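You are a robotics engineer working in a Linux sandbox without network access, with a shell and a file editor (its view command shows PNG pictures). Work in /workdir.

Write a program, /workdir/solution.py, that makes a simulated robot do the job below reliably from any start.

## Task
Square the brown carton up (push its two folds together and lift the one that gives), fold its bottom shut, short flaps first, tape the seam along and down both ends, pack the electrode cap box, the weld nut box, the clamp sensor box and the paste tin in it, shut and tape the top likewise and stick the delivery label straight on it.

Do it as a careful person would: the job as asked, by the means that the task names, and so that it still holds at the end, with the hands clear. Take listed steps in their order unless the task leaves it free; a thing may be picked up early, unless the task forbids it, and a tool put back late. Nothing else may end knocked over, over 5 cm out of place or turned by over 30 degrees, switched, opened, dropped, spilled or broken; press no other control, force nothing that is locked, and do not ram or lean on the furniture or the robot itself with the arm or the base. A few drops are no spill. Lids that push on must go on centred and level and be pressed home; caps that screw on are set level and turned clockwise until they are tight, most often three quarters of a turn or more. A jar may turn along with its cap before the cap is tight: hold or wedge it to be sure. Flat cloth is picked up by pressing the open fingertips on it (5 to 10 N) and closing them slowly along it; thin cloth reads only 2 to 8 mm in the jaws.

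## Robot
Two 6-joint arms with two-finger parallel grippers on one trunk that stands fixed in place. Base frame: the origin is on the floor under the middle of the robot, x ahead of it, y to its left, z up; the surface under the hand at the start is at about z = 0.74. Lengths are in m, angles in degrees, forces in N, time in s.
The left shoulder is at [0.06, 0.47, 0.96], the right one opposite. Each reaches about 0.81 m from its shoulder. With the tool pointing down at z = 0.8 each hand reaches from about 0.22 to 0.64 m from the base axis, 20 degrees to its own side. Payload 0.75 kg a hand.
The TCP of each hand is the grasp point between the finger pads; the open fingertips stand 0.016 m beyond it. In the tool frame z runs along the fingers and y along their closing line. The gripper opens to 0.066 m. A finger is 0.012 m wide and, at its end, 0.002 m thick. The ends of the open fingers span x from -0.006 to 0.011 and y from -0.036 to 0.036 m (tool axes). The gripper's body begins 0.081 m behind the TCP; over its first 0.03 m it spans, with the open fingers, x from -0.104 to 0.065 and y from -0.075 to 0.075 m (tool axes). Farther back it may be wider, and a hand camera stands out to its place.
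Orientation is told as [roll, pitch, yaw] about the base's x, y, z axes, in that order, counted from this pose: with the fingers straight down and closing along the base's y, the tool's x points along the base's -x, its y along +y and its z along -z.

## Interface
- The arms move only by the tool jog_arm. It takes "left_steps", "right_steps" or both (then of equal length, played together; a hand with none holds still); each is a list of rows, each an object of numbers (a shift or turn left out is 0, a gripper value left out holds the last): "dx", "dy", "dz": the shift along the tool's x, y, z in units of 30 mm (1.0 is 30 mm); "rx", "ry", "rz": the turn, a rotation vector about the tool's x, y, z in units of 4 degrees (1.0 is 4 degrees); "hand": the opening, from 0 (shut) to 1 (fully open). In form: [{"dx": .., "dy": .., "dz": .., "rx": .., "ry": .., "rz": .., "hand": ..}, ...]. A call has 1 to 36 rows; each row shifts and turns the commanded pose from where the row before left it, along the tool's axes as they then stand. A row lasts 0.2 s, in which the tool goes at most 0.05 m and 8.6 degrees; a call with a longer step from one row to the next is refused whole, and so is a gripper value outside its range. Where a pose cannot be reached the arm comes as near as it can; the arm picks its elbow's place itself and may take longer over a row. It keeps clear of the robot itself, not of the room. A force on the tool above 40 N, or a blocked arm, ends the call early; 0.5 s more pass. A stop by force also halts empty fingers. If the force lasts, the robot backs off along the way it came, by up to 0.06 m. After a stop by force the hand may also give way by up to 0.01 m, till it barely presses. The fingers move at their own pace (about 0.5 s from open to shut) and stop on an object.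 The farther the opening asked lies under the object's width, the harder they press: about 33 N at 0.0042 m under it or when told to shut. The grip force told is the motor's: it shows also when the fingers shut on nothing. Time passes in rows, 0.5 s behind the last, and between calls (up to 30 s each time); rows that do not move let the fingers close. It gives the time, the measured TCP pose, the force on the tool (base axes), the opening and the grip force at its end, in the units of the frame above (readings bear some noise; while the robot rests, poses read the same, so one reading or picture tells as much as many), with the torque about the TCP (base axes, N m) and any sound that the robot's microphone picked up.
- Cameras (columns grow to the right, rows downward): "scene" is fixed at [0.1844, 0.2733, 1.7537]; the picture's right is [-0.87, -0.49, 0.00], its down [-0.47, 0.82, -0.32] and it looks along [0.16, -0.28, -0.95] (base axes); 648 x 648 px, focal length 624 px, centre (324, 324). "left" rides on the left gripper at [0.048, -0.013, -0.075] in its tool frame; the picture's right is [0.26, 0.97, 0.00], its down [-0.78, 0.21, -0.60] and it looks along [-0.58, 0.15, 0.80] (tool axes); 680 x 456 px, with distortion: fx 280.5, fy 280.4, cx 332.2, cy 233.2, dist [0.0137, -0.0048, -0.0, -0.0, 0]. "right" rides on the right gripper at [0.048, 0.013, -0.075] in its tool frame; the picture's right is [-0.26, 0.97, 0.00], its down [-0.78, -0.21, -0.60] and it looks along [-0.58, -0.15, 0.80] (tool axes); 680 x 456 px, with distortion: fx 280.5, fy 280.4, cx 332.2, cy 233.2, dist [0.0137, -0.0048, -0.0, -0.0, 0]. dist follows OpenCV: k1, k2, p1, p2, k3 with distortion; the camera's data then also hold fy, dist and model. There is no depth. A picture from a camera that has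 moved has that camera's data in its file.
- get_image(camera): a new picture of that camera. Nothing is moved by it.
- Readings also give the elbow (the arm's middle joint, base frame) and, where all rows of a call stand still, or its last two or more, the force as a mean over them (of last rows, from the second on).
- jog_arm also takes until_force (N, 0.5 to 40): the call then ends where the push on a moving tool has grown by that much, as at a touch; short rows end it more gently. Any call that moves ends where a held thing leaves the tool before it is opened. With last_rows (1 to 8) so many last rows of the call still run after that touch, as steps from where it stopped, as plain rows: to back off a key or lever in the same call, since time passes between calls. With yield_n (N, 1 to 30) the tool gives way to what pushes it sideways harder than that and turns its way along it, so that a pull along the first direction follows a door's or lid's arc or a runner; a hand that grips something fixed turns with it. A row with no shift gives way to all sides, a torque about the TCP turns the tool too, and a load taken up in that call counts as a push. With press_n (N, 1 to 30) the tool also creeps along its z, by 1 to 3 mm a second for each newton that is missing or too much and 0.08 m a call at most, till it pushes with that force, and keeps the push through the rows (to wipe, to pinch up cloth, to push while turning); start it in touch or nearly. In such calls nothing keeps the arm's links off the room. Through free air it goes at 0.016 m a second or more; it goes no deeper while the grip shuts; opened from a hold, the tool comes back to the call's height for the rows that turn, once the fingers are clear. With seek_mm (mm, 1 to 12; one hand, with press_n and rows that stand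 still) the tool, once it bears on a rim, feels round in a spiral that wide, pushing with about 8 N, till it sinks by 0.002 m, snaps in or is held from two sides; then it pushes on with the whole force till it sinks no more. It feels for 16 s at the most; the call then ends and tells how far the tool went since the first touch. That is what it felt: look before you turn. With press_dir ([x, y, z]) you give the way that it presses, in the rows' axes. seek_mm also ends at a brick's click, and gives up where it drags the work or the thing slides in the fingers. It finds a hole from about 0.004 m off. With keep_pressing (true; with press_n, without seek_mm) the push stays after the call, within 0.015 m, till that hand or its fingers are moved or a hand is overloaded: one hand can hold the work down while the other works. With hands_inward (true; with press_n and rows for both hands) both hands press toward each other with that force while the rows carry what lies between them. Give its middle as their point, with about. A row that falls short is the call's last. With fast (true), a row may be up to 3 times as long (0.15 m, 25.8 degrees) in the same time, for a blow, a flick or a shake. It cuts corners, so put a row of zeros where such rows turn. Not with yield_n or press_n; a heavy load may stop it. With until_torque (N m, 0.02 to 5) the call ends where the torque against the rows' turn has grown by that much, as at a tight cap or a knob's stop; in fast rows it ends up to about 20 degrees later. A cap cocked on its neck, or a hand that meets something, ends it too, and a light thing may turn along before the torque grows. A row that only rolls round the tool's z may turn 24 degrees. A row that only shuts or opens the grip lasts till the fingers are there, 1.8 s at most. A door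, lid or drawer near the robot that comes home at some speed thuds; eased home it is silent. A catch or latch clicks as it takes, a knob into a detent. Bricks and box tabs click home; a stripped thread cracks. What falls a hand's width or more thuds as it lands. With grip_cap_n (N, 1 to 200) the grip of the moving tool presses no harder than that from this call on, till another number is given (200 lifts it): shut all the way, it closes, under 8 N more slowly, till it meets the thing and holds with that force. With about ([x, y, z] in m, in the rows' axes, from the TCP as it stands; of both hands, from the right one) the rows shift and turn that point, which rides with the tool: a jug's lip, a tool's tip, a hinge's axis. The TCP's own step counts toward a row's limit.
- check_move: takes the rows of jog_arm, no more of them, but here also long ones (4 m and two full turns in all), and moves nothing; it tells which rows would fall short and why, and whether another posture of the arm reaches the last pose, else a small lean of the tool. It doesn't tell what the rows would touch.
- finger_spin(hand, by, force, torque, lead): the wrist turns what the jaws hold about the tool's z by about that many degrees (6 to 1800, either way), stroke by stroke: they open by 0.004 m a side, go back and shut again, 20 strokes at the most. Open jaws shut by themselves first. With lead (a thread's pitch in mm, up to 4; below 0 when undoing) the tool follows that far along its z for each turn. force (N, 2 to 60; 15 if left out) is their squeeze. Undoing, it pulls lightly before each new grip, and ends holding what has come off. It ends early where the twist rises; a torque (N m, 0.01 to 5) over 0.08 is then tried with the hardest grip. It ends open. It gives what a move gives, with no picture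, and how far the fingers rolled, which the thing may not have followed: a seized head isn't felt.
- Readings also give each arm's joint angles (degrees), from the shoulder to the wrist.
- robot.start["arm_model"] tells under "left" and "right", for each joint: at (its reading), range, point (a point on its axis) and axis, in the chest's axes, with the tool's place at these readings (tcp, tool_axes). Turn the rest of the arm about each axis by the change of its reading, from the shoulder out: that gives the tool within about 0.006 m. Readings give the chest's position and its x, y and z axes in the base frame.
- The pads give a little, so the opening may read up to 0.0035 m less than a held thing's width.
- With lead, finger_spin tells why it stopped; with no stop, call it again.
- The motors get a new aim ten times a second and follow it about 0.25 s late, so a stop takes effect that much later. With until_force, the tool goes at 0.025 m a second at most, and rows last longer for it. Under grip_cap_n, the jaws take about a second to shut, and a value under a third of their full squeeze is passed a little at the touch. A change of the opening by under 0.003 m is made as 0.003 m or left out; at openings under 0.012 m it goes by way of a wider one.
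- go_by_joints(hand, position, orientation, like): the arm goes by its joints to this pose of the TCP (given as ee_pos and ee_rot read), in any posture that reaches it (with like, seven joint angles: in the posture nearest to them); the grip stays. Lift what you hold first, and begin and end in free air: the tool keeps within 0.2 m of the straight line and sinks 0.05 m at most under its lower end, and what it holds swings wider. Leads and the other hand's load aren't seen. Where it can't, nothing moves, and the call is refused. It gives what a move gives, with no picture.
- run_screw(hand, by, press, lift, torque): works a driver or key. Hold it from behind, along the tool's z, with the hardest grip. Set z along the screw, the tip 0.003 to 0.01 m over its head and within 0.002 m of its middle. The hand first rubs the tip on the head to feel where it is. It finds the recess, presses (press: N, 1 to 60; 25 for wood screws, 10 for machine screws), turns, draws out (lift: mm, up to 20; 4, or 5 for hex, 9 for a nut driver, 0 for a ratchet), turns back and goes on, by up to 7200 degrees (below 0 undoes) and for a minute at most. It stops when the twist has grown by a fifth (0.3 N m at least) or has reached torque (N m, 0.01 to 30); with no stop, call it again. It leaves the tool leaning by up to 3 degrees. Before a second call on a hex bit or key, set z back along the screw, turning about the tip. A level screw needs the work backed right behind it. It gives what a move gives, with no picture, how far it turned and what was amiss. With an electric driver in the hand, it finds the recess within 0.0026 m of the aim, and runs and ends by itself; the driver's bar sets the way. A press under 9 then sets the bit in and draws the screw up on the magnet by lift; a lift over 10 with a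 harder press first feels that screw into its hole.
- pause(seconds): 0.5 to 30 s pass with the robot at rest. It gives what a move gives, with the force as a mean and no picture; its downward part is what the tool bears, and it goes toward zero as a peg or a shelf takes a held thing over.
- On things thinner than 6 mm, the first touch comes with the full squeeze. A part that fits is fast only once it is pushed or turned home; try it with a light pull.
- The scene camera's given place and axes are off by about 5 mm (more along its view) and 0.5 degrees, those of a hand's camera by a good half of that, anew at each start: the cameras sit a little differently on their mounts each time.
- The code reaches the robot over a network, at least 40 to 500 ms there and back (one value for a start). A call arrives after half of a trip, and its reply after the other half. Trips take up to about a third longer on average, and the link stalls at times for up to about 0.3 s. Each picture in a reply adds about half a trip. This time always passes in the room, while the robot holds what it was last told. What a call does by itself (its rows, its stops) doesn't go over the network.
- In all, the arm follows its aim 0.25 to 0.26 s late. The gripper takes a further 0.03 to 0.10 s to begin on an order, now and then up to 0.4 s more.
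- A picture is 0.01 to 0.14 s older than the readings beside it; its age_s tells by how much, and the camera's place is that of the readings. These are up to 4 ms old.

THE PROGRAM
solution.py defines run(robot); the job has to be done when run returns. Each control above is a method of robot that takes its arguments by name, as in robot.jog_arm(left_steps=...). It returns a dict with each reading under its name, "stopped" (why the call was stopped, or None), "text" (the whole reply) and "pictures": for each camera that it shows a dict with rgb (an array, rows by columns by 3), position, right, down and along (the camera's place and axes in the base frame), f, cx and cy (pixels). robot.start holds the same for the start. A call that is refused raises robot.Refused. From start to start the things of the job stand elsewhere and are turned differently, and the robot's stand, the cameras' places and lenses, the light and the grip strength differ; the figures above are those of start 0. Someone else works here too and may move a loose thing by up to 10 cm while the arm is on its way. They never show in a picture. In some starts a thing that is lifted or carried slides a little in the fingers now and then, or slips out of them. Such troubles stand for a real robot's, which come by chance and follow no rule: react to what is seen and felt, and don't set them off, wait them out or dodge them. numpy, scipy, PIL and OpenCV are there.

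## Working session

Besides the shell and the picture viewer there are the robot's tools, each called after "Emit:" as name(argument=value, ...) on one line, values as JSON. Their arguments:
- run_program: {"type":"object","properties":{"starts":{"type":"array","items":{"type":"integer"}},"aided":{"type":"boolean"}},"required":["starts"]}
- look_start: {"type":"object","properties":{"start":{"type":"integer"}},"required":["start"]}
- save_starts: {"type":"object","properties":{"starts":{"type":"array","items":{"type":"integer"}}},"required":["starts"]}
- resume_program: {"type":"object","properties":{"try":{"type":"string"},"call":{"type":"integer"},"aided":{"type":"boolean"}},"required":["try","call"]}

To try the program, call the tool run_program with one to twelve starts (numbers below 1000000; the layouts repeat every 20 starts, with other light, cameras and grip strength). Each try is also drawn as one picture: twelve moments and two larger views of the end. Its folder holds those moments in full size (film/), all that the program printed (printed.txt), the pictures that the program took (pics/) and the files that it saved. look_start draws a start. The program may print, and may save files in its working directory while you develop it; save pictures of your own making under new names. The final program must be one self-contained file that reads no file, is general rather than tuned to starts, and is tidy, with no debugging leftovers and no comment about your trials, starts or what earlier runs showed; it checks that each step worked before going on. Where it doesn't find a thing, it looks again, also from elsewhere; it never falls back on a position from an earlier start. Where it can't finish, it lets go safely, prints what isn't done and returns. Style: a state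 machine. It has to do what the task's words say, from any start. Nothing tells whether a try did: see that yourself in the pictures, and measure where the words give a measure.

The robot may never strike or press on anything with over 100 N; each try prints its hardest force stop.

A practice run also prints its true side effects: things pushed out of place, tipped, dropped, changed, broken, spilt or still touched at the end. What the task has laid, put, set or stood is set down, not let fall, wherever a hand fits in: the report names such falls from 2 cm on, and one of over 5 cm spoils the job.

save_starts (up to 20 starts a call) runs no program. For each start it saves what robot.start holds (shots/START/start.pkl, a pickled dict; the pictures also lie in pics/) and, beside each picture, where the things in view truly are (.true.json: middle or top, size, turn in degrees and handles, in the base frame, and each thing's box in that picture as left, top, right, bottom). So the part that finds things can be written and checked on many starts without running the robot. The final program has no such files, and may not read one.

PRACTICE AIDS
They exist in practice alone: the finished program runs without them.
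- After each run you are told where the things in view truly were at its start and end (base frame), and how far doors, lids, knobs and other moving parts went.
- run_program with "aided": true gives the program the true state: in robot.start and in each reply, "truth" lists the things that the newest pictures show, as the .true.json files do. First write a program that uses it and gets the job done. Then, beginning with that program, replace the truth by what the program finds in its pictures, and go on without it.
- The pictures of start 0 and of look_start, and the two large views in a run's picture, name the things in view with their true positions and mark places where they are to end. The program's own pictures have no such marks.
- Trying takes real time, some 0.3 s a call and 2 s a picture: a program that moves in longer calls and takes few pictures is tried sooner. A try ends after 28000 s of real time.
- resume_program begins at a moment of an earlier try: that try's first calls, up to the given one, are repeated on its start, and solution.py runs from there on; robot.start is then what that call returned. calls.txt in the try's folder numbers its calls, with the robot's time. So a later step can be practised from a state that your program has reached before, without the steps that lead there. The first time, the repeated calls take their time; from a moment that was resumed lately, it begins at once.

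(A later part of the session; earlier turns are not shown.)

```bash
cd /workdir && cat src/40_fit.py src/50_ways.py
```

```text
# ---------------------------------------------------------------- fitting shapes to pictures

TABLE_MIDDLE = vec(0.42, -0.1)
HUES = {"card": vec(0.18, -0.19), "orange": vec(0.42, -0.36), "green": vec(-0.4, -0.16), "blue": vec(-0.35, 0.38),
        "yellow": vec(0.1, -0.55), "red": vec(0.85, 0.05), "tape": vec(0.4, -0.7)}


def tones(view):
    """Logarithms of red over green, blue over green and green for each pixel."""
    red, green, blue = cv2.split(np.log(cv2.GaussianBlur(view.rgb.astype(np.float32), (0, 0), 0.7) + 2))
    return np.dstack([red - green, blue - green, green])


def table_tone(views):
    """The tone in which a camera shows the bare table."""
    places = np.mgrid[0.2:0.62:0.015, -0.7:0.55:0.015, TABLE:TABLE + 1].reshape(3, -1).T
    seen = []
    for view in views:
        pixels = view.pixels(places)
        columns, rows = pixels[view.shows(pixels) & (view.depths(places) > 0.05)].round().astype(int).T
        seen.append(tones(view)[rows, columns])
    seen = np.vstack(seen)
    seen = seen[seen[:, 2] > np.percentile(seen[:, 2], 90) - 0.5]
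    tone = np.median(seen, 0)
    for radius in (0.12, 0.06, 0.04):
        tone = np.median(seen[np.linalg.norm(seen[:, :2] - tone[:2], axis=1) < radius], 0)
    return tone


def likeness(view, colour):
    """For each pixel: 1 where it has that colour, -1 where it has not, 0 where a dark part of the robot may hide it."""
    if colour not in view.maps:
        tone = tones(view) - view.table
        chroma, light = tone[..., :2], tone[..., 2]
        dark = (light < -0.6) & (chroma[..., 1] > -0.07) & (np.abs(chroma[..., 0]) < 0.2) | (light < -2.0)
        if colour == "white":
            table = np.exp(view.table[2] + vec(view.table[0], 0, view.table[1]))
            level = (view.rgb / table).astype(np.float32)
            like = np.clip(5 * (np.minimum(level[..., 2], 1.15 * level[..., 0]) - 1.15), -5, 1.5)
        elif colour == "gun":
            like = np.maximum(likeness(view, "red"), likeness(view, "tape"))
            like[(chroma[..., 0] > 0.4) & (chroma[..., 1] < 0.1)] = 1
        else:
            hue = HUES[colour]
            along, across = chroma @ hue / (hue @ hue), np.abs(chroma @ vec(-hue[1], hue[0])) / (hue @ hue)
            least = 0.7 if colour == "orange" else 0.5
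            like = np.clip((along - least) / 0.25, -1, np.clip((0.2 + 0.25 * along - across) / 0.06, -1, 1))
            like[dark | (along > 2.6) & (colour == "card")] = 0
        view.maps[colour] = like.astype(np.float32)
    return view.maps[colour]


def sample(image, pixels):
    pixels = pixels.astype(np.float32)
    return cv2.remap(image, pixels[..., 0], pixels[..., 1], cv2.INTER_LINEAR)


def silhouette(pieces, size):
    """A mask of the convex hulls of some sets of pixels."""
    mask = np.zeros(size[::-1], np.uint8)
    for pixels in pieces:
        cv2.fillConvexPoly(mask, cv2.convexHull(np.round(16 * np.clip(pixels, -1e4, 1e4)).astype(np.int32)), 1, shift=4)
    return mask


def coverage(view, colour, pieces):
    """The area of some convex pieces that shows in a colour, less the area that does not."""
    mask = silhouette([view.pixels(piece) for piece in pieces if view.depths(piece).min() > 0.02], view.size)
    return float((likeness(view, colour) * mask).sum() * (view.depths(np.vstack(pieces)).mean() / view.focal[0]) ** 2)


def search(view, colour, shape, around, radius, yaws, border=None, cell=0.0025):
    """The best match of a level shape within `radius` of a place: (x, y, yaw) and its merit, 1 at the most.

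    The shape has `colour` inside, and round it another one or, if given, that of `border`.
    """
    base = np.vstack(shape(vec(*around[:2], 0)))
    height = base[:, 2].mean()

    def footprint(points):
        rays = points - view.pose.p
        return ((view.pose.p + rays * (height - view.pose.p[2]) / rays[:, 2:])[:, :2] - around[:2]) / cell

    if view.pose.p[2] < base[:, 2].max() + max(0.05, np.ptp(base[:, 2])):
        return None, -np.inf
    half = int(1.1 * np.linalg.norm(footprint(base), axis=1).max()) + 7
    steps = np.arange(-half - int(radius / cell), half + int(radius / cell) + 1) * cell
    ground = np.stack([*np.meshgrid(around[0] + steps, around[1] + steps), np.full((len(steps),) * 2, height)], -1)
    pixels = np.where(view.depths(ground)[..., None] > 0.03, view.pixels(ground), -9)
    within = sample(likeness(view, colour), pixels)
    if colour == "white":
        within = np.clip(cv2.morphologyEx(within, cv2.MORPH_CLOSE, np.ones((3, 3))), -1, 1)
    beside = -within if border is None else sample(likeness(view, border), pixels)
    best = (None, -np.inf)
    for yaw in yaws:
        inside = silhouette([footprint(piece) + half for piece in shape(vec(*around[:2], yaw))], (2 * half + 1,) * 2)
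        ring = cv2.dilate(inside, np.ones((9, 9) if border is None else (5, 5))) - inside
        merits = sum(cv2.matchTemplate(image, (part / (2 * part.sum())).astype(np.float32), cv2.TM_CCORR)
                     for image, part in ((within, inside), (beside, ring)))
        _, merit, _, (column, row) = cv2.minMaxLoc(merits)
        if merit > best[1]:
            best = (vec(*ground[row + half, column + half, :2], yaw), merit)
    return best


def outline(view, pieces):
    """Points on the outline of some convex pieces, as mixtures of their corners, and the outward normals there."""
    first = np.cumsum([0] + [len(piece) for piece in pieces])
    ahead = [i for i, piece in enumerate(pieces) if view.depths(piece).min() > 0.02]
    corners = view.pixels(np.vstack(pieces))
    mixtures, normals = [np.zeros((0, first[-1]))], [np.zeros((0, 2))]
    for i in ahead:
        hull = first[i] + cv2.convexHull(corners[first[i]:first[i + 1]].astype(np.float32), returnPoints=False).ravel()
        for a, b in zip(hull, np.roll(hull, -1)):
            edge = corners[b] - corners[a]
            count = min(int(norm(edge) / 4 + 0.6), 60)
            mixture = np.zeros((count, first[-1]))
            mixture[:, b] = (np.arange(count) + 0.5) / max(count, 1)
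            mixture[:, a] = 1 - mixture[:, b]
            mixtures.append(mixture)
            normals.append(np.tile(vec(edge[1], -edge[0]) / max(norm(edge), 1e-9), (count, 1)))
    mixtures, normals = np.vstack(mixtures), np.vstack(normals)
    pixels = view.pixels(mixtures @ np.vstack(pieces))
    mixtures, normals, pixels = (part[view.shows(pixels, 8)] for part in (mixtures, normals, pixels))
    if len(pixels):
        mask = silhouette([corners[first[i]:first[i + 1]] for i in ahead], view.size)
        free = ~sample(mask, pixels[:, None] + normals[:, None] * vec(2, 4, 6)[:, None]).any(1)
        mixtures, normals = mixtures[free], normals[free]
    return mixtures, normals


def edge_offsets(like, pixels, normals, reach):
    """How far along each normal the nearest strong step from 1 to -1 lies, and whether there is one."""
    steps = np.arange(-np.ceil(reach.max()) - 4, np.ceil(reach.max()) + 4.1, 0.5)
    profiles = sample(like, pixels[:, None] + normals[:, None] * steps[:, None])
    kernel = np.r_[np.ones(5), 0, -np.ones(5)] / 5
    drops = cv2.filter2D(profiles, -1, kernel[None].astype(np.float32))
    peaks = (drops >= np.roll(drops, 1, 1)) & (drops >= np.roll(drops, -1, 1)) & (drops > 1.1)
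    peaks &= np.abs(steps) <= reach[:, None]
    best = np.argmax(peaks * (drops + 1 - np.abs(steps) / reach[:, None]), 1)
    near = np.maximum(drops - 0.8 * drops[np.arange(len(best)), best, None], 0) * (np.abs(steps - steps[best, None]) < 2)
    return (near * steps).sum(1) / np.maximum(near.sum(1), 1e-9), peaks.any(1)


def fit(views, colour, shape, guess, spread, reach=0.015):
    """Adjust a shape's values till its outline lies on the edges in the views.

    `shape(values)` gives convex pieces as arrays of corners; `spread` tells how far each value may be off.
    Gives the values and, for each view, the share of the unhidden outline that agrees.
    """
    guess, spread = np.array(guess, float), np.array(spread, float)
    change, shares = np.zeros(len(guess)), np.zeros(len(views))
    for limit in np.geomspace(reach, 0.003, 6):
        values = guess + spread * change
        pieces = shape(values)
        corners = np.vstack(pieces)
        moved = [np.vstack(shape(values + 0.01 * step)) for step in np.diag(spread)]
        slopes, misses = [np.zeros((0, len(guess)))], [np.zeros(0)]
        for i, view in enumerate(views):
            mixtures, normals = outline(view, pieces)
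            shares[i] = 0
            if len(normals) < 8:
                continue
            like = likeness(view, colour)
            pixels = view.pixels(mixtures @ corners)
            scale = view.depths(mixtures @ corners) / view.focal[0]
            offsets, found = edge_offsets(like, pixels, normals, np.maximum(limit / scale, 2))
            sides = sample(like, pixels[:, None] + normals[:, None] * vec(-3, 3)[:, None])
            shares[i] = found.sum() / max(np.sum(found | (np.abs(sides).min(1) > 0.3)), len(found) / 3)
            if shares[i] > 0.4:
                slope = [((view.pixels(mixtures @ shifted) - pixels) * normals).sum(1) for shifted in moved]
                slopes.append((100 * np.array(slope) * scale).T[found])
                misses.append((offsets * scale)[found])
        slopes, misses, step = np.vstack(slopes), np.concatenate(misses), np.zeros(len(guess))
        for _ in range(6):
            weights = 1 / (0.002 ** 2 + (limit / 4) ** 2) / (1 + ((misses - slopes @ step) / (limit / 3)) ** 2)
            step = np.linalg.solve(slopes.T * weights @ slopes + np.eye(len(guess)), slopes.T * weights @ misses - change)
        change += step
    return guess + spread * change, shares


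def locate(views, colour, shape, known, yaws, least, border=None, reach=0.006):
    """(x, y, yaw) of a level shape, at the place that the views bear out best; None if they do not show it.

    A shape with a `known` place is looked for there first, and then round about it.
    """
    if known is not None:
        place, shares = fit(views, colour, shape, known, (0.01, 0.01, 8), reach)
        if shares.max() > 0.8:
            return place
    best = (0.6, None)
    for view in views:
        guess, merit = search(view, colour, shape, *((TABLE_MIDDLE, 0.6) if known is None else (known, 0.16)), yaws, border)
        if merit > least / 2:
            guess, merit = search(view, colour, shape, guess, np.ptp(np.vstack(shape(guess)), axis=0).max() / 2, yaws, border)
        if merit > least:
            place, shares = fit(views, colour, shape, guess, (0.01, 0.01, 8), reach)
            best = max(best, (shares[shares > 0.55].sum(), place), key=lambda found: found[0])
        if best[0] > 0.75 * min(len(views), 4):
            break
    return best[1]


# ---------------------------------------------------------------- the hands' ways

SKIMMING, FEELING = 0.0015, 0.008


def leaning(side, tilt, spin=0.0):
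    """Tool axes that point `tilt` degrees from straight down toward the other arm, closing along x till spun."""
    s = SIDES[side]
    return axes_zx((0, s * sind(tilt), -cosd(tilt)), vec(0, -s * cosd(tilt), -sind(tilt))) @ turn(spin * Z)


def opening_way(side, carton, goal, pitch, along):
    """Feel for the table; squeeze the lying carton's folds; lift the right one a little; swing it up, dragging the underside to `goal`."""
    tip = vec(0.011 if pitch < 0 else 0.0025, 0, 0.016)
    start, underside = carton.spread, carton.underside()

    def key(angle, force, gap=0.0, height=0.0, down=0, pace=0.008):
        frame = underside.toward(goal, np.interp(angle, (max(start, 37), max(start + 1, 75)), (0, 1)))
        upper = vec(along, -LENGTH / 2 - WIDTH * cosd(angle), CARD + WIDTH * sind(angle))
        lower = vec(along, LENGTH / 2, CARD)
        if side == "left":
            point, force = lower + (0, 0.002 + gap, SKIMMING - CARD), min(force, 14)
            R = from_euler((np.interp(angle, (60, 90), (-30, -42)), pitch, -10 * (pitch < 0)))
        else:
            point, R, down = upper - (0, 0.005 + gap, 0.01), from_euler((10 - 0.15 * angle, pitch, 0)), 0
        return Key(frame @ tool_at(point + height * Z, R, tip), 0, frame.R @ (SIDES[side] * force * unit(lower - upper) - down * Z), pace)

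    angles, forces = (4, 8, 12, 16, 22, 30, 37, 45, 55, 65, 75, 83, 90), (18, 22, 18, 14, 11, 8, 6, 5, 4, 4, 3, 3, 3)
    feel = [key(start, 0, 0.02, 0.07), key(start, 0, 0.014, 0.01, pace=0.012), key(start, 0, 0.014, -FEELING, pace=0.003)]
    squeeze = [key(start, 0, 0.014, 0.008), key(start, 0, 0.012, pace=0.004), key(start, 0, pace=0.004),
               key(start, min(np.interp(start, angles, forces), 14), down=2)]
    swing = [(angle, key(angle, force, down=2)) for angle, force in zip(angles, forces) if angle > start]
    return [feel, squeeze + [key for angle, key in swing if angle < 5], [key for angle, key in swing if 5 < angle < 35],
            [key for angle, key in swing if angle > 35]]


def creasing_way(underside, pitch, along, farthest=135):
    """The right hand bears on the lying carton's upper right fold; it rocks that past square, so that it stays square."""
    def key(angle, press, off=0.0):
        radial = vec(0, -cosd(angle), sind(angle))
        fold = vec(along, -LENGTH / 2 - 0.002 - off, 0.0055 + off) + WIDTH * radial
        return Key(underside @ tool_at(fold, from_euler((-30, pitch, 0)), vec(0.0025, 0.005, 0.0013)), 0, -press * underside.R @ radial, 0.008)

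    return [[key(93, 0), key(96, 5)], [key(angle, 5) for angle in np.linspace(105, farthest, 4)],
            [key(angle, 0) for angle in np.linspace(farthest, 88, 5)] + [key(88, 0, 0.03)]]


def carrying_way(side, start, end, contact, roll, spin):
    """Pinch the carton between its end walls, lift it, roll it about its length and set it down.

    `start` and `end` are the level poses of its middle, `contact` is where the hands bear, counted from
    there. The left hand is a pivot; the right one turns the carton with its two open fingers.
    """
    s = SIDES[side]

    def key(middle, rolled=0.0, force=14.0, gap=0.002, pace=0.012):
        point = turn(rolled * Y) @ contact - s * (LENGTH / 2 + CARD / 2 + gap) * Y
        if side == "left" or not roll:
            R, opening = leaning(side, 50, spin), 0
        else:
            R, opening = turn((spin + rolled) * Y) @ leaning(side, 90 - 12 * cosd(spin + rolled)), 0.055
        return Key(middle @ tool_at(point, R), opening, s * force * middle.R[:, 1], pace)

    height = 0.95 if roll else start.p[2] + 0.025
    lifted, above = (Pose((*pose.p[:2], height), pose.R) for pose in (start, end))
    turning = lifted.toward(above, 0.5) if not roll else Pose((max(end.p[0], 0.36), *above.p[1:]), start.toward(end, 0.5).R)
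    keys = [key(start, force=0, gap=0.025), key(start, force=0, pace=0.006), key(start), key(start), key(lifted)]
    keys += [key(turning, rolled) for rolled in np.linspace(0, roll, 1 + abs(roll) // 30)]
    return [keys + [key(above, roll), key(end + 0.012 * Z, roll), key(end + -0.001 * Z, roll, pace=0.005),
                    key(end, roll, 0), key(end, roll, 0, 0.025, 0.006)]]


def short_flap_way(side, carton, tilt):
    """Fold a short flap in with one finger, rolling the hand so that the other brings the front flap over it; draw out."""
    s = SIDES[side]
    wall = carton.flap(1, side, 0) @ Pose(R=turn(s * 90 * Z))

    def key(angle, spin=0, opening=FULL_OPENING, gap=0.004, inward=0, down=0, out=0.0, pace=0.015):
        radius = np.interp(angle, (0, 90), (0.05, 0.035))
        tip = vec(-0.034, s * (radius * sind(angle) - gap * cosd(angle) - out), radius * cosd(angle) + gap * sind(angle) + 0.4 * out)
        pose = Pose(wall(tip), carton.pose.R @ leaning(side, tilt, s * spin)) @ Pose((0, s * (opening / 2 + 0.001), -0.016))
        return Key(pose, opening, wall.R @ vec(0, s * inward, -down), pace)

    outside, inside = key(90, 90, gap=0.008, out=0.09, pace=0.01), key(90, 90, gap=0.008, pace=0.01)
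    keys = [outside, inside]
    if not carton.short_flaps_in():
        keys = [key(0, gap=0.03), key(0, gap=0.008, pace=0.01)]
        keys += [key(angle, inward=np.interp(angle, (0, 42, 98), (0, 4, 0)), down=6 * angle / 98) for angle in range(7, 99, 7)]
        keys += [key(98, spin, gap=0.002, down=6) for spin in (30, 60)]
    keys += [key(98, 90, opening, gap=0.002, down=6) for opening in (FULL_OPENING, 0.022, 0.022)]
    return [keys, [key(98, 90, gap=0.002, down=4), inside, outside]]


def back_flap_way(carton, slant):
    """The right hand comes round the back flap's edge; swings it most of the way down; slips off it."""
    def key(angle, opening, out=0.0, down=0):
        flap = carton.flap(1, "back", angle)
        ahead = cosd(slant) * flap.R[:, 1] - sind(slant) * flap.R[:, 2]
        return Key(Pose(flap(0, -0.115, 0.066) - out * ahead, axes_zy(ahead, flap.R[:, 0])), opening, -down * Z, 0.012)

    start = min(carton.flaps[2], 70)
    return [[key(start, 0.04, 0.05), key(start, 0.04)], [key(angle, 0, down=4) for angle in np.linspace(start, 75, 7)[1:]],
            [key(75, 0.012), key(75, 0.012), key(75, 0.012, 0.05)]]


def front_flap_way(carton, tilt):
    """One finger of the left hand swings the front flap down while the other comes over the back flap; both press them shut."""
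    R = carton.pose.R @ leaning("left", tilt)

    def key(angle, gap=0.004, down=0):
        tip = carton.flap(1, "front", angle)(gap, -0.085, np.interp(angle, (35, 75), (0.068, 0.056)))
        return Key(tool_at(tip, R, vec(0, -FULL_OPENING / 2 - 0.001, 0.016)), FULL_OPENING, -down * Z, 0.01)

    return [[key(30, 0.025)] + [key(angle, down=down) for angle, down in zip(np.linspace(30, 75, 7), np.linspace(1, 8, 7))],
            [Key(tool_at(carton.pose(0, 0.085, HALF_HEIGHT + 0.002), R), FULL_OPENING, -18 * Z, 0.004)]]


def steadying_way(carton, across, along, tilt, bearing, spin):
    """The left hand bears on a long flap, clear of the seam."""
    R = carton.pose.R @ turn(bearing * Z) @ leaning("left", tilt, spin)
    return [[Key(tool_at(carton.pose(across, along, HALF_HEIGHT + height), R), 0, -down * Z, pace)
             for height, down, pace in ((0.03, 0, 0.01), (0.002, 0, 0.008), (0.002, 18, 0.008))]]


def taping_way(carton, grip, near=-35, far=58):
    """The tape gun's way up the right end onto the top; along the seam to the middle; on from there and down the left end; away.

    `grip` is the tool's pose in the gun's axes.
    """
    def key(y, z, lean, push=(0, 0), pace=0.008):
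        gun = Pose(R=axes_zx(-X, vec(0, -sind(lean), -cosd(lean))))
        return Key(carton.pose @ Pose((0, y, z)) @ gun @ Pose(-ROLLER) @ grip, None, carton.pose.R @ vec(0, *push), pace)

    end, top, low = HALF_LENGTH + ROLLER_RADIUS, HALF_HEIGHT + ROLLER_RADIUS, HALF_HEIGHT - 0.055
    rising = [key(-end - 0.03, low + 0.01, near), key(-end, low, near, pace=0.006), key(-end, low, near, (6, 0)),
              key(-end, top, near, (6, 3), 0.005), key(-end + 0.004, top + 0.01, near, (4, 3), 0.004),
              key(-HALF_LENGTH + 0.012, top + 0.01, near / 2, (3, 0), 0.004)]
    along = [key(-HALF_LENGTH + 0.018, top, -5, (2, -8), 0.004), key(0, top, -5, (1, -8))]
    corner = [(HALF_LENGTH + 0.018 * cosd(angle), HALF_HEIGHT + 0.018 * sind(angle)) for angle in (75, 45, 15)]
    falling = [key(HALF_LENGTH - 0.008, top, -5, (1, -8))]
    falling += [key(y, z, lean, pace=0.004) for (y, z), lean in zip(corner, np.linspace(-5, far, 5)[1:4])]
    falling += [key(end, HALF_HEIGHT - 0.008, far, (-8, 0), 0.004), key(end, low, far, (-8, 0), 0.005)]
    away = [key(end, low, far), key(end + 0.035, low + 0.01, 45), key(end + 0.06, low + 0.05, 25), key(end + 0.06, top + 0.04, 0, pace=0.015)]
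    return [rising, along, falling, away]


def lowering_way(pose, opening, height=0.08):
    """Come straight down to a pose."""
    return [[Key(pose + height * Z, opening), Key(pose + 0.02 * Z, opening, pace=0.012), Key(pose, opening, pace=0.005)]]


def packing_way(carton, item, grip, spin, lean):
    """Lower an item into its corner of the carton, with the hand leaning toward the middle."""
    across, along = item.slot
    _, width, height = item.size
    R = turn(-across * 19 * Y) @ turn(along * lean * X) @ turn(spin * Z)
    rest = vec(across * 0.039, along * 0.052, 2 * CARD - HALF_HEIGHT + (np.abs(R[2]) @ item.size) / 2)
    return [[Key(carton.pose @ Pose(rest * (inward, inward, 1) + rise * Z, R) @ grip, None, pace=pace)
             for inward, rise, pace in ((0.5, 0.21, 0.015), (0.85, 0.09, 0.012), (1, 0.015, 0.01), (1, 0, 0.004))]]
```

```bash
cd /workdir && cat src/60_bench.py src/65_hands.py
```

```text
# ---------------------------------------------------------------- what lies on the bench

class Bench:
    """What the cameras have shown of the things on the table."""

    def __init__(self, robot, arms):
        self.robot, self.arms = robot, arms
        self.errors, self.tones = {}, {}
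        self.carton = self.gun = self.label = None
        self.items = packing_list()
        self.fixtures, self.feeder, self.doubts = [BACK_WALL], [], []

    def picture(self, camera):
        picture = self.robot.get_image(camera=camera)["pictures"][camera]
        view = View(camera, picture, self.arms[camera].angles if camera in SIDES else None)
        if self.errors:
            view.correct(self.errors[camera])
            view.table = self.tones[camera]
        return view

    def pictures(self, *cameras):
        return [self.picture(camera) for camera in ("scene", *cameras)]

    def calibrate(self, views):
        """Find the errors of the arms and cameras from overlapping views. Gives the landmarks seen."""
        places, sightings = landmarks(views)
        if len(places) < 100:
            raise Failed("the pictures have too little in common")
        errors, places, agreeing = adjust(views, places, sightings)
        self.errors = dict(zip(CAMERAS, errors))
        for camera in CAMERAS:
            own = [view for view in views if view.camera == camera]
            self.tones[camera] = table_tone(own)
            for view in own:
                view.table = self.tones[camera]
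        for side in SIDES:
            self.arms[side].recalibrate(self.errors[side][:6], self.errors[side][6:9])
        return places[~np.isnan(places[:, 0])]

    def things(self, *without):
        """The solids of all that stands on the table."""
        solids = self.fixtures + self.feeder
        if "items" not in without:
            solids += [item.solid() for item in self.items if item.pose and item not in without]
        if self.carton and "carton" not in without:
            solids += self.carton.solids()
        if self.gun and "gun" not in without:
            solids += [part.moved(self.gun) for part in GUN_PARTS]
        if self.label and "label" not in without:
            solids.append(Solid(self.label, LABEL_SIZE))
        return solids

    def find_leaflet(self, spots):
        """The leaning leaflet, as the plane on which most of the high landmarks lie."""
        spots = spots[(spots[:, 2] > TABLE + 0.09) & (spots[:, 2] < TABLE + 0.28) & (spots[:, 0] > 0.4) & (spots[:, 1] < 0.15)]
        best = (0, None, None)
        for yaw in range(-30, 31, 2):
            R = turn(yaw * Z) @ turn(LEAFLET_LEAN * Y)
            local = (spots - TABLE * Z) @ R
            near = np.abs(local[:, 0] - local[:, :1]) < 0.005
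            if len(spots) and near.sum(1).max() > best[0]:
                best = (near.sum(1).max(), R, local[near[near.sum(1).argmax()]])
        count, R, local = best
        if count < 15:
            return False
        depth, (low, high) = np.median(local[:, 0]), np.percentile(local[:, 1], (2, 98))
        slack = max(LEAFLET_WIDTH - (high - low), 0.02) * 0.6
        foot = Pose(TABLE * Z + level((0, 0, 0), heading(R[:, 0]))(depth / cosd(LEAFLET_LEAN) * X), R)
        self.fixtures.append(span((0, 0.2), (low - slack, high + slack), (0, LEAFLET_HEIGHT)).moved(foot))
        return True

    def find_item(self, item, views):
        place = locate(views, "white", item.label, place_of(item.pose), [0] if item.round else range(0, 180, 10), 0.1, item.colour)
        if place is not None:
            item.pose = item.resting(place)
        return place is not None

    def find_gun(self, views):
        place = locate(views, "red", lambda place: gun_pieces(gun_resting(place)), place_of(self.gun), range(0, 360, 8), 0.5, reach=0.012)
        if place is not None:
            self.gun = gun_resting(place)
        return place is not None

    def find_label(self, views):
        place = locate(views, "white", lambda place: [Solid(label_resting(place), LABEL_SIZE).corners()], place_of(self.label),
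                       range(-90, 90, 6), 0.6)
        if place is not None:
            self.label = label_resting(place)
            self.feeder = [FEEDER.moved(self.label)]
        return place is not None

    def find_flat_carton(self, views):
        flat = Carton((0, 0, 0), lying=True, spread=FLAT)
        place = locate(views, "card", lambda place: flat.changed(place=place).pieces(), self.carton and self.carton.place,
                       range(-60, 61, 4), 0.5, reach=0.012)
        if place is not None:
            self.carton = flat.changed(place=place)
        return place is not None

    def expect(self, carton, *otherwise):
        """Note how the carton should be after a move, and how else it may be till it is seen again."""
        self.carton, self.doubts = carton, list(otherwise)

    def find_carton(self, views):
        """Fit each shape that the carton may have, and keep the one that covers most card and least else."""
        def fitted(carton, place):
            def shaped(values):
                return carton.changed(place=values[:3], spread=values[3], flaps=values[4:])

            doubt = [0.01, 0.01, 4, 0.5 if carton.sealed else 6] + [0.1 if carton.lying else 6] * 4
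            values, shares = fit(views, "card", lambda values: shaped(values).pieces(), [*place, carton.spread, *carton.flaps], doubt, 0.02)
            return np.sort(shares)[-2:].mean(), shaped(values)

        def searched(carton):
            yaws = carton.place[2] + np.arange(-40, 41, 5)
            place, _ = search(views[0], "card", lambda place: carton.changed(place=place).pieces(), carton.place, 0.16, yaws, cell=0.004)
            return carton.place if place is None else place

        guesses = [self.carton] + self.doubts
        found = [fitted(guess, guess.place) for guess in guesses]
        if max(share for share, _ in found) < 0.85:
            found += [fitted(guess, searched(guess)) for guess in guesses]
        share, carton = max(found, key=lambda option: sum(coverage(view, "card", option[1].pieces()) for view in views))
        if share > 0.6:
            self.expect(carton)
        return share > 0.6

    def find_grip(self, views, grip):
        """The right tool's pose in the axes of the gun that it holds, which was `grip`; None if the views do not show it."""
        def shifted(values):
            return grip @ Pose(values[:3], turn(values[3:]))

        tool = self.arms.right.pose
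        values, shares = fit(views, "gun", lambda values: gun_pieces(tool @ shifted(values).inverse(), True), np.zeros(6),
                             (0.005, 0.002, 0.003, 1, 5, 1.5), 0.02)
        return shifted(values) if shares.max() > 0.6 else None


# ---------------------------------------------------------------- planning and looking

PARK = vec(-55, -42, 122, 0, 80, 0)


class Way:
    """A hand's keys in stages, with what was chosen for them, how well the arm gets through them, and its joint path."""

    def __init__(self, side, stages=(), choice=None, merit=-np.inf, path=None):
        self.side, self.stages, self.choice, self.merit, self.path = side, list(stages), choice, merit, path

    def moved(self, shift):
        stages = [[Key(shift @ key.pose, key.opening, shift.R @ key.push, key.pace) for key in stage] for stage in self.stages]
        return Way(self.side, stages, self.choice, self.merit, self.path)


def first_good(options, merit=lambda option: option.merit, good=0.8):
    """The first option that is good enough, else the best one."""
    best = None
    for option in options:
        if best is None or merit(option) > merit(best):
            best = option
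        if merit(best) > good:
            break
    return best


def least_merit(ways):
    return min(way.merit for way in ways)


class Hands:
    """Chooses the hands' ways among the things on the bench, and takes hands and cameras where they are needed."""

    def __init__(self, robot):
        self.arms = Arms(robot)
        self.bench = Bench(robot, self.arms)

    def choose(self, side, make, choices, clear, touched=(), good=0.8, holding=None):
        """The way `make(choice)` for the first of the choices that the arm manages well, else for the best.

        `holding` tells what the hand will hold by then, if not what it holds now.
        """
        clear, touched = Crowd(clear), Crowd(list(touched) + FURNITURE)
        arm, best = copy.copy(self.arms[side]), Way(side)
        if holding:
            arm.load, arm.width = holding, holding.width
        for choice in choices:
            stages = make(choice)
            merit, path = arm.rehearse(sum(stages, []), clear, touched, best.merit)
            if merit > best.merit:
                best = Way(side, stages, choice, merit, path)
            if merit > good:
                break
        return best

    def enter(self, *ways):
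        """Take the hands to where their ways begin."""
        for way in ways:
            if way.merit < 0:
                raise Failed(f"the {way.side} hand cannot get at its work")
        for way in ways:
            self.arms.travel(way.side, way.path[0], self.bench.things(), way.stages[0][0].opening)

    def follow(self, *ways):
        """Go through the next stage of each way, in step."""
        self.arms.follow(**{way.side: way.stages.pop(0) for way in ways})

    def shift(self, side, shift, opening=None):
        """Move a hand straight by so much, no longer pushing."""
        self.arms.follow(**{side: [Key(self.arms[side].goal + shift, opening, pace=0.012)]})

    def watch(self, side, target, offset):
        """Take a hand's camera to about `offset` from the target, with the target clear of the fingers."""
        arm, things = self.arms[side], self.bench.things()
        crowd = Crowd(things + FURNITURE + self.arms[other(side)].solids())
        toward = unit((shoulder(side) - target - offset) * (1, 1, 0))
        options = []
        for detour in (0 * Z, 0.06 * Z, 0.06 * toward, 0.06 * toward + 0.07 * Z, 0.14 * toward, 0.14 * toward + 0.1 * Z, 0.24 * toward):
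            eye = target + offset + detour
            for roll in range(0, 360, 15):
                camera = Pose(eye, axes_zx(target - eye, vec(1, 0.2, 0.1)) @ turn(roll * Z) @ turn(-20 * X))
                q = arm.reach(camera @ CAMERA_ON_TOOL[side].inverse())
                if q is not None and comfort(q) > 0.6:
                    options.append((norm((q - arm.q) * (1, 1, 1, 0.6, 0.6, 0.4)) + 1000 * norm(detour), q))
        for _, q in sorted(options, key=lambda option: option[0]):
            if arm.clearance(q, crowd, FULL_OPENING) > 0.035:
                return self.arms.travel(side, q, things, FULL_OPENING)
        self.park(side)

    def park(self, side):
        self.arms.travel(side, PARK, self.bench.things(), FULL_OPENING)

    def look_round(self, name, find, target, *sides):
        """Find a thing near the target with the scene camera and these hands' cameras, from one place after another."""
        for bearing, distance, height in ((0, 0.28, 0.22), (30, 0.2, 0.3), (-30, 0.3, 0.28)):
            for side in sides:
                self.watch(side, target, turn(SIDES[side] * (bearing - 100) * Z) @ vec(distance, 0, height))
            if find(self.bench.pictures(*sides)):
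                return
        raise Failed(f"the {name} is not to be seen")

    def approach(self, name, find, where, plan):
        """Take the hands to the ways that `plan` gives, and give these once the thing is seen to be still there."""
        confirmed = False
        for _ in range(4):
            ways, before = plan(), where()
            sides = [way.side for way in ways]
            self.enter(*ways)
            seen = find(self.bench.pictures(*sides))
            if confirmed and not seen:
                return ways
            if not seen:
                self.look_round(name, find, before.p, *sides)
            distance, angle = before.gap(where())
            confirmed = distance < 0.012 and angle < 6
            if confirmed and seen:
                return [way.moved(where() @ before.inverse()) for way in ways]
        raise Failed(f"the {name} does not stay in its place")
```

```bash
cd /workdir && cat src/70_job.py; cat dev/x5.py dev/x6.py
```

```text
# ---------------------------------------------------------------- the job

SURVEY = np.array([[56, 26, 78, -25, 60, 126], [44, 22, 81, -11, 56, -91], [73, 31, 92, -69, 67, -109], [66, -30, 118, -33, 70, -22],
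                   [-36, 7, 134, 63, 90, -38], [-23, 12, 101, 63, 96, 27], [-27, -15, 150, 82, 60, 138]], float)
UNSEEN = [span((0.1, 0.8), (-0.8, 0.8), (TABLE, 0.83)), span((0.5, 0.85), (-0.7, 0.7), (TABLE, 0.88)),
          span((0.58, 0.85), (-0.7, 0.7), (TABLE, 1.03)), BACK_WALL]
WORK_SPOTS = [(x, y, yaw) for x in (0.375, 0.355) for yaw in (12, 16) for y in (-0.175, -0.16, -0.195)]
UPRIGHT = [(0, 0)]
SLANTED = [(0, 0), (20, 0), (-20, 0), (40, 0), (-40, 0), (0, 15), (0, -15), (25, 15), (-25, 15), (25, -15), (-25, -15), (55, 0), (-55, 0)]


def held_gun(grip):
    return Load("gun", grip, 0.02, GUN_PARTS, GUN_MASS, GUN_CENTRE, ROLLER)


def held_item(item, grip):
    return Load(item, grip, item.size[1], [item.solid(Pose())], 0.1)


class Job(Hands):
    """The state machine: each state looks, acts, and names the state that checks its work and goes on."""

    def __init__(self, robot):
        super().__init__(robot)
        self.robot, self.failures = robot, Counter()
        self.done = []
        self.spot = self.holding = self.gun_home = None

    # ------------------------------------------------------------ getting ready

    def survey(self):
        """Look over the bench with both hands, calibrate arms and cameras, and find all things."""
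        arms, bench, views = self.arms, self.bench, []
        arms.travel("left", PARK, UNSEEN)
        aside = vec(5, -3, 0, 0, -4, 25) * (0, 1, -1)[self.failures["survey"] % 3]
        for side in ("right", "left"):
            for q in SURVEY + aside:
                arms.travel(side, q, UNSEEN, margin=0.04)
                views.insert(0, bench.picture(side))
            arms.travel(side, PARK, UNSEEN)
        views.insert(0, bench.picture("scene"))
        spots = bench.calibrate(views)
        found = {"leaflet": bench.find_leaflet(spots), "carton": bench.find_flat_carton(views), "tape gun": bench.find_gun(views),
                 "label": bench.find_label(views), **{item.name: bench.find_item(item, views) for item in bench.items}}
        for name in found:
            if not found[name]:
                raise Failed(f"the {name} is not to be seen")
        return "clear"

    def clear(self):
        """Move aside any item that lies where the carton or the hands have to go."""
        bench = self.bench
        self.spot = self.spot or self.choose_spot()
        needed = [span((-0.125, 0.125), (-0.16, 0.175), (0, 0.3)).moved(level((*self.spot[:2], TABLE), self.spot[2]))]
        if bench.carton.lying:
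            ways = self.opening_ways("items")
            needed += bench.carton.solids() + bench.carton.opened(ways[0].choice[0], 135).solids()
            needed += [solid for way in ways for q in way.path or () for solid in self.arms[way.side].solids(q, 0)]
        needed = Crowd(needed)
        for item in sorted(self.loose_items(), key=lambda item: -item.pose.p[1]):
            if needed.distance(item.solid().skin(0.015)) < 0.006:
                places = [(x, y) for x in np.arange(0.24, 0.5, 0.04) for y in np.arange(0.08, 0.5, 0.04)]
                places = [place for place in places if needed.distance(drum((*place, TABLE + 0.02), 0.055, 0.04)) > 0.01]
                self.move_item(item, sorted(places, key=lambda place: norm(place - vec(0.26, 0.1))))
                return "clear"
        return "square" if bench.carton.lying else "fold_short"

    def choose_spot(self):
        """The place for the carton at which both hands and the tape gun reach all of it best."""
        fixed = self.bench.things("carton", "items")

        def merit(spot):
            merits = []
            for carton in (Carton(spot), Carton(spot, sealed=True)):
                merits += [way.merit for way in self.short_flap_ways(carton, fixed)]
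                merits += [self.taping(carton, GUN_GRIP, fixed).merit]
            return min(merits)

        return first_good(((spot, merit(spot)) for spot in WORK_SPOTS), lambda option: option[1], 0.6)[0]

    def loose_items(self):
        return [item for item in self.bench.items if item.pose]

    # ------------------------------------------------------------ the carton

    def look_at_carton(self):
        self.look_round("carton", self.bench.find_carton, self.bench.carton.middle.p, "left", "right")
        return self.bench.carton

    def approach_carton(self, plan):
        bench = self.bench
        find = bench.find_flat_carton if bench.carton.spread == FLAT else bench.find_carton
        return self.approach("carton", find, lambda: bench.carton.middle, plan)

    def opening_ways(self, *without):
        carton, things = self.bench.carton, self.bench.things("carton", *without)
        x, y, yaw = place_of(carton.underside())
        goals = [level((np.clip(x, 0.34, 0.38), np.clip(y - 0.03, -0.24, aside), TABLE), np.clip(yaw, -5, 12)) for aside in (-0.19, -0.21, -0.17)]

        def ways(goal):
            choices = [(goal, pitch, along) for pitch in (0, -15, -30, -40) for along in (-0.01, -0.03, 0.015)]
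            return [self.choose(side, lambda choice: opening_way(side, carton, *choice)
                                + (creasing_way(*choice) if side == "right" else []), choices, things) for side in SIDES]

        return first_good(map(ways, goals), least_merit, 0.6)

    def felt_height(self, side):
        """How much higher than expected a hand has met the table; zero if it has not met it."""
        held_up = (self.arms[side].pose.p - self.arms[side].goal.p)[2]
        return held_up - FEELING + SKIMMING if held_up > 0.0015 else 0.0

    def square(self):
        """Open the carton into a tube and crease it so that it stays square."""
        arms, bench = self.arms, self.bench
        left, right = self.approach_carton(self.opening_ways)
        self.follow(left, right)
        left, right = (way.moved(Pose(self.felt_height(way.side) * Z)) for way in (left, right))
        flat, back_down = bench.carton, {way.side: way.stages[0][::-1] for way in (left, right)}
        bench.expect(flat.opened(left.choice[0], 90), flat, flat.opened(left.choice[0], 60))
        self.follow(left, right)
        while flat.spread < 5 and norm(arms.right.push) < 29 and max(norm(arms.left.force), norm(arms.right.force)) < 33:
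            arms.follow(right=[Key(arms.right.goal, 0, arms.right.push + 3 * unit(arms.right.push))])
        self.follow(left, right)
        if norm(arms.left.pose(FINGERTIP) - arms.right.pose(FINGERTIP)) > norm(arms.left.goal(FINGERTIP) - arms.right.goal(FINGERTIP)) + 0.008:
            arms.follow(**back_down)
            bench.expect(flat)
            raise Failed("the fold does not give")
        self.follow(left, right)
        bench.expect(bench.carton, bench.carton.opened(bench.carton.underside(), 62))
        self.follow(right)
        self.shift("left", vec(0, 0.03, 0.004))
        self.shift("left", vec(-0.02, 0.08, 0.1))
        self.follow(right)
        self.robot.pause(seconds=20)
        self.follow(right)
        return "stand"

    def carry(self, end, roll, contacts):
        """Carry the carton between both hands, rolling it by so much, till it stands as `end` does."""
        bench = self.bench

        def ways(contact):
            spins = {"left": (70, 40, 0, 110, 180), "right": (-90, -80, -70, 90) if roll == 90 else (roll, 0)}
            return [self.choose(side, lambda spin: carrying_way(side, bench.carton.middle, end.middle, vec(*contact), roll, spin),
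                                spins[side], bench.things("carton")) for side in SIDES]

        both = self.approach_carton(lambda: first_good(map(ways, contacts), least_merit, 0.6))
        bench.expect(end, bench.carton)
        self.follow(*both)

    def stand(self):
        """Stand the squared carton on its top flaps, so that its bottom is up."""
        carton = self.look_at_carton()
        if not carton.lying:
            return "fold_short"
        if abs(carton.spread - 90) > 9:
            self.note_failure("square", "the carton has sprung back")
            return "clear"
        self.tick("square the carton up")
        self.carry(Carton(self.spot, spread=carton.spread), 90, [(-0.02, 0, 0.025), (-0.02, 0, 0.04), (0, 0, 0.025)])
        return "fold_short"

    def short_flap_ways(self, carton, things):
        return [self.choose(side, lambda tilt: short_flap_way(side, carton, tilt), (62, 58, 54), things) for side in SIDES]

    def fold_short(self):
        """Fold both short flaps in and the front flap over them; the left hand stays there."""
        bench = self.bench
        carton = self.look_at_carton()
        if carton.lying:
            return "stand"
        self.holding, right = self.approach_carton(lambda: self.short_flap_ways(bench.carton, bench.things("carton")))
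        bench.expect(bench.carton.changed(flaps=(73, 89, carton.flaps[2], 92)), bench.carton)
        self.follow(self.holding, right)
        self.follow(right)
        self.look_round("carton", bench.find_carton, carton.middle.p, "right")
        if not bench.carton.short_flaps_in() or bench.carton.flaps[0] < 45:
            raise Failed("the short flaps have sprung up")
        return "fold_long"

    def fold_long(self):
        """Fold both long flaps down; the left hand stays on them."""
        arms, bench = self.arms, self.bench

        def approach(side, way, choices):
            return self.approach_carton(lambda: [self.choose(side, lambda choice: way(bench.carton, choice), choices, bench.things("carton"))])[0]

        back = approach("right", back_flap_way, (20, 10, 30))
        self.follow(back)
        arms.grip("right", 0)
        if not 0.001 < arms.right.width < 0.009:
            raise Failed("the right hand has missed the back flap")
        bench.expect(bench.carton.changed(flaps=(43, 89, 74, 89)))
        self.follow(back)
        self.follow(self.holding)
        front = approach("left", front_flap_way, (42, 35, 50))
        bench.expect(*(bench.carton.changed(flaps=(front, 90, back, 90)) for front in (90, 43) for back in (90, 42)))
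        for way in (front, back, front):
            self.follow(way)
        self.look_round("carton", bench.find_carton, bench.carton.middle.p, "right")
        if bench.carton.flaps.min() < 75:
            raise Failed("the long flaps are not shut")
        return "fetch_gun"

    # ------------------------------------------------------------ taping

    def gun_way(self, gun, opening):
        def way(twist):
            return lowering_way(gun @ Pose(GUN_GRIP.p, turn(twist * Z) @ GUN_GRIP.R), opening, 0.08 if opening else 0.14)

        return self.choose("right", way, (0, 5, -5, 10, -10, 15, -15, 20, -20), self.bench.things("gun"), good=0.35)

    def fetch_gun(self):
        arms, bench = self.arms, self.bench
        self.look_round("tape gun", bench.find_gun, bench.gun(0.05, 0, 0), "right")
        way, = self.approach("tape gun", bench.find_gun, lambda: bench.gun, lambda: [self.gun_way(bench.gun, 0.05)])
        self.follow(way)
        arms.grip("right", 0)
        if not 0.014 < arms.right.width < 0.028:
            raise Failed("the right hand has missed the tape gun")
        self.gun_home, bench.gun, arms.right.load = bench.gun, None, held_gun(GUN_GRIP)
        self.shift("right", 0.14 * Z)
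        return "tape"

    def taping(self, carton, grip, things):
        """The gun's whole way over the carton."""
        return self.choose("right", lambda leans: taping_way(carton, grip, *leans),
                           [(near, far) for far in (58, 54) for near in (-25, -35, -15)], things, holding=held_gun(grip))

    def tape(self):
        """Run a strip up the right end, along the seam and down the left end."""
        arms, bench = self.arms, self.bench
        carton, things = bench.carton, bench.things("carton")
        way = self.taping(carton, GUN_GRIP, things)
        self.enter(way)
        grip = bench.find_grip(bench.pictures("left", "right"), GUN_GRIP) or GUN_GRIP
        arms.right.load = held_gun(grip)
        rising, along, falling, away = taping_way(carton, grip, *way.choice)
        arms.follow(right=rising)
        arms.follow(right=along)
        gun = [solid for q in arms.right.line(arms.right.q, falling + away) or () for solid in arms.right.solids(q)]
        steady = self.choose("left", lambda choice: steadying_way(carton, *choice),
                             [(0.068, 0.1, tilt, bearing, spin) for bearing in (-30, -45, -15) for spin in (-90, 0)
                              for tilt in (65, 72, 55)],
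                             things + gun)
        self.shift("left", vec(0, 0.02, 0.03))
        self.enter(steady)
        self.follow(steady)
        arms.follow(right=falling)
        arms.follow(right=away)
        self.shift("left", 0.04 * Z)
        return "return_gun"

    def return_gun(self):
        arms, bench = self.arms, self.bench
        way = self.gun_way(self.gun_home, None)
        self.enter(way)
        self.follow(way)
        arms.grip("right", 0.05)
        bench.gun, arms.right.load = arms.right.goal @ GUN_GRIP.inverse(), NOTHING
        self.shift("right", 0.08 * Z)
        return "check_tape"

    def check_tape(self):
        carton = self.look_at_carton()
        if carton.flaps.min() < 80:
            raise Failed("the flaps have opened")
        self.tick("shut and tape the top" if carton.sealed else "shut and tape the bottom")
        return "label" if carton.sealed else "turn_over"

    def turn_over(self):
        """Turn the carton onto its taped bottom."""
        carton = self.bench.carton
        self.carry(Carton(self.spot, spread=180 - carton.spread, sealed=True), -180, [(0, 0, -0.015), (0, 0, -0.03), (0, 0, 0)])
        return "pack"

    # ------------------------------------------------------------ the items

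    def approach_item(self, item, plan):
        return self.approach(item.name, lambda views: self.bench.find_item(item, views), lambda: item.pose, plan)[0]

    def handling(self, side, item, tilts, onward):
        """The ways to take an item and to put it down, which `onward(side, load)` gives, for the grip that suits both."""
        things = self.bench.things(item)

        def ways(grip):
            taking = self.choose(side, lambda grip: lowering_way(item.pose @ grip, FULL_OPENING), [grip], things)
            return [taking, onward(side, held_item(item, grip)) if taking.merit > 0 else taking]

        return first_good(map(ways, item.grips(tilts)), least_merit, 0.5)

    def take(self, item, plan):
        """Grip an item and lift it; gives the hand and its load."""
        way = self.approach_item(item, lambda: plan()[:1])
        arm = self.arms[way.side]
        self.follow(way)
        self.arms.grip(way.side, 0)
        if abs(arm.width - item.size[1] + 0.001) > 0.005:
            raise Failed(f"the {way.side} hand has missed the {item.name}")
        arm.load = held_item(item, way.choice)
        item.pose = None
        self.shift(way.side, 0.08 * Z)
        return way.side, arm.load

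    def put(self, way):
        """Set the item in the hand down at the end of the way, and leave it."""
        arm = self.arms[way.side]
        item, opening = arm.load.thing, min(arm.load.width + 0.012, FULL_OPENING)
        back = [Key(key.pose, opening, pace=0.012) for key in way.stages[0][-2::-1]]
        self.enter(way)
        self.follow(way)
        self.arms.grip(way.side, opening)
        item.pose, arm.load = item.resting(place_of(arm.goal @ arm.load.grip.inverse())), NOTHING
        self.arms.follow(**{way.side: back})

    def move_item(self, item, places, suits=lambda pose: True):
        """Take an item to the first of the places that is free and suits."""
        things = self.bench.things(item)
        crowd = Crowd(things + FURNITURE[1:])
        poses = (item.resting((*place, yaw)) for place in places for yaw in range(0, 180, 30))
        poses = list(islice((pose for pose in poses if crowd.distance(item.solid(pose).skin(0.02)) > 0.025 and suits(pose)), 24))

        def setting(side, load):
            flips = [pose @ level(0 * Z, flip) for pose in poses for flip in (0, 180)]
            return self.choose(side, lambda pose: lowering_way(pose @ load.grip, None), flips, things, holding=load)

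        def plan():
            return first_good((self.handling(side, item, SLANTED, setting) for side in SIDES), least_merit, 0.4)

        self.put(setting(*self.take(item, plan)))

    def packing(self, side, load):
        carton, item = self.bench.carton, load.thing
        choices = [(spin, lean) for lean in (5, 10, 0) for spin in np.arange(90, 450, 30 if item.round else 180)]
        return self.choose(side, lambda choice: packing_way(carton, item, load.grip, *choice), choices,
                           self.bench.things(item, "carton"), carton.solids(), 0.5, load)

    def pack(self):
        """Put the next item into the carton; the left hand first brings it into the right one's reach if need be."""
        bench = self.bench
        if not self.loose_items():
            return "fold_short"
        self.look_at_carton()
        item = min(self.loose_items(), key=lambda item: norm(item.pose.p - shoulder("right")))

        def plan():
            return self.handling("right", item, UPRIGHT, self.packing)

        def suits(pose):
            return self.choose("right", lambda grip: lowering_way(pose @ grip, FULL_OPENING), item.grips(UPRIGHT), bench.things(item)).merit > 0.5

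        if plan()[0].merit < 0.4:
            places = [(x, y) for y in np.arange(0.0, 0.1, 0.015) for x in np.arange(0.22, 0.33, 0.02)]
            self.move_item(item, sorted(places, key=lambda place: norm(place - vec(0.25, 0.04))), suits)
        self.park("left")
        self.put(self.packing(*self.take(item, plan)))
        item.pose = None
        self.tick("pack the " + item.name)
        return "pack"

    def label(self):
        return None

    # ------------------------------------------------------------ running

    def tick(self, step):
        if step not in self.done:
            self.done.append(step)

    def note_failure(self, state, reason):
        print(f"{state}: {reason}")
        self.failures[state] += 1
        if self.failures[state] > 3:
            raise Failed(reason)

    def step(self, state):
        return getattr(self, state)()

    def run(self, state="survey"):
        while state:
            state = self.step(state)


def run(robot):
    Job(robot).run()
def gun_truth(J):
    P=J.robot; g=P.truth.get('red tape gun'); 
    if not g: return ''
    h=np.array(g['handles'][0]); c=np.array(g['centre']); T=J.arms.right.pose
    w=-np.cross(c-h,T.R[:,1]); G=Pose(h,axes_zx(w,c-h)@turn(-10.5*Z)); d=GUN_GRIP.inverse()@G.inverse()@T
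    s='grip%s%s w%.1f'%(mm(d.p),dg(rotvec(d.R)),J.arms.right.width*1000)
    t=P.truth
    if 'brown carton' in t and 'brown carton back wall' in t and 'brown carton left wall' in t:
        w=[np.array(t[n]['centre']) for n in ('brown carton','brown carton back wall','brown carton left wall')]; c=(w[0]+w[1])/2
        B=level(c,heading(w[2]-c)-90); C=J.bench.carton.pose.inverse(); a=J.arms.right
        s+=' roller%s est%s goal%s'%(mm(B.inverse()(G(ROLLER))),mm(C(a.pose(a.load.point))),mm(C(a.goal(a.load.point))))
    return s
_jog=Arms.jog
def jog(self,**k):
    _jog(self,**k); J=JJ[0]; snap(J); print('   #%d'%J.robot.n,gun_truth(J),'F',dg(self.right.force),true_carton(J.robot.truth) if VERB else '')
Arms.jog=jog; JJ=[]; VERB=1
_run=Job.run
def jrun(self,s): JJ.append(self); _run(self,s)
Job.run=jrun
_play=Arms.play
def play(self,paths):
    n=len(next(iter(paths.values())))
    for i in range(0,n,CHUNK): _play(self,{s:p[i:i+CHUNK] for s,p in paths.items()})
Arms.play=play; CHUNK=6
def exp(self):
    arms,bench,P=self.arms,self.bench,self.robot
    self.look_round("tape gun", bench.find_gun, bench.gun(0.05, 0, 0), "right")
    def st(n): print('  ',n,'w%.1f'%(arms.right.width*1000),P.last['right_grasp_force'],dg(arms.right.force),mm(arms.right.pose.p-arms.right.goal.p))
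    for flip,x,z in ((180,0.036,-0.010),(180,0.02,-0.010),(180,0.036,-0.004),(0,0.043,-0.011)):
        g=Pose((x,0,z),turn(flip*Z)@DOWN)
        w=self.choose('right',lambda _:lowering_way(bench.gun@g,0.05),[0],bench.things('gun')); self.enter(w); self.follow(w)
        print(flip,x,z); arms.grip('right',0); st('shut'); P.pause(seconds=1); arms.grip('right',0); st('again'); snap(self,'right')
        arms.grip('right',0.03); arms.grip('right',0); st('regrip'); arms.grip('right',0.05); self.shift('right',0.08*Z)
Job.exp=exp
```

```bash
cd /workdir && ls runs | tail -50 | tr '\n' ' '; ls runs/041_start7; cat runs/041_start7/calls.txt | tail -60 | cut -c1-220; cat runs/083_start7/log.txt
```

```text
051_start7 052_start7 053_start7 054_start7 055_start7 056_start7 057_start7 058_start12 058_start17 058_start5 058_start7 059_start0 059_start1 059_start10 059_start11 059_start2 059_start3 059_start4 059_start6 059_start8 059_start9 060_start13 060_start14 060_start15 060_start16 060_start18 060_start19 061_start7 062_start7 063_start7 064_start7 065_start7 066_start7 067_start7 068_start7 069_start7 070_start7 071_start7 072_start7 073_start7 074_start7 075_start7 076_start7 077_start7 078_start7 079_start7 080_start7 081_start7 082_start7 083_start7 a_l.pkl
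a_l.png
a_s.pkl
a_s.png
b_l.pkl
b_l.png
b_r.pkl
b_r.png
b_s.pkl
b_s.png
c_l.pkl
c_l.png
c_r.pkl
c_r.png
c_s.pkl
c_s.png
calls.txt
film
film.png
pics
printed.txt
solution.py
state.pkl
wl.pkl
44 71.7 s jog_arm
45 74.3 s jog_arm
46 76.3 s jog_arm
47 78.4 s jog_arm
48 80.4 s jog_arm
49 80.7 s get_image
50 83.3 s jog_arm
51 83.6 s get_image
52 85.3 s jog_arm
53 87.1 s jog_arm
54 87.5 s get_image
55 90.7 s jog_arm
56 96.6 s jog_arm
57 98.0 s jog_arm
58 100.2 s jog_arm
59 102.6 s jog_arm
60 104.8 s jog_arm
61 106.3 s jog_arm
62 107.7 s jog_arm
63 109.1 s jog_arm
64 110.5 s jog_arm
65 110.9 s get_image
66 111.3 s get_image
67 111.8 s get_image
68 113.9 s jog_arm
69 115.4 s jog_arm
70 117.4 s jog_arm
71 118.8 s jog_arm
72 119.1 s get_image
73 119.6 s get_image
74 120.0 s get_image
75 122.2 s jog_arm
76 123.4 s jog_arm
77 126.3 s jog_arm
78 126.6 s get_image
79 130.6 s jog_arm
80 132.4 s jog_arm
81 133.7 s jog_arm
82 135.4 s jog_arm
83 136.9 s jog_arm
84 138.6 s jog_arm
85 142.1 s jog_arm
86 144.8 s jog_arm
87 145.2 s get_image
88 145.7 s get_image
89 147.1 s jog_arm
90 149.0 s jog_arm
91 150.6 s jog_arm
92 150.9 s get_image
93 151.3 s get_image
94 151.8 s get_image
95 156.2 s jog_arm
96 158.2 s jog_arm
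97 159.4 s jog_arm
98 161.8 s jog_arm
99 162.2 s get_image
100 168.2 s jog_arm
101 168.5 s get_image
102 168.9 s get_image
103 169.3 s get_image
#133 t0 cpu0 pic0 == exp
   #136 t336 gun ok (282,-599,10.3) 
   #136 enter r 1.0 0
180 0.036 -0.01
   shut w21.7 33.4 [-3,2,4] [0,0,0]
   again w21.7 32.8 [-3,0,4] [1,0,0]
   regrip w21.7 33.6 [2,-1,3] [1,0,0]
   #146 enter r 1.0 0
180 0.02 -0.01
   shut w21.7 33.2 [4,-2,6] [0,-1,0]
   again w21.7 32.6 [3,-1,5] [0,-1,0]
   regrip w21.7 32.8 [-4,2,-1] [0,0,0]
   #156 enter r 1.0 0
180 0.036 -0.004
   shut w21.7 32.7 [3,-2,7] [0,0,0]
   again w21.7 33.4 [4,-1,6] [-1,0,-1]
   regrip w21.7 33.0 [-5,2,0] [-1,1,-1]
   #166 enter r 1.0 0
0 0.043 -0.011
   shut w21.7 33.6 [-2,0,4] [1,0,0]
   again w21.7 32.5 [-2,1,4] [1,0,0]
   regrip w21.7 33.3 [-1,0,1] [1,0,0]
end #176 t406 cpu0
```

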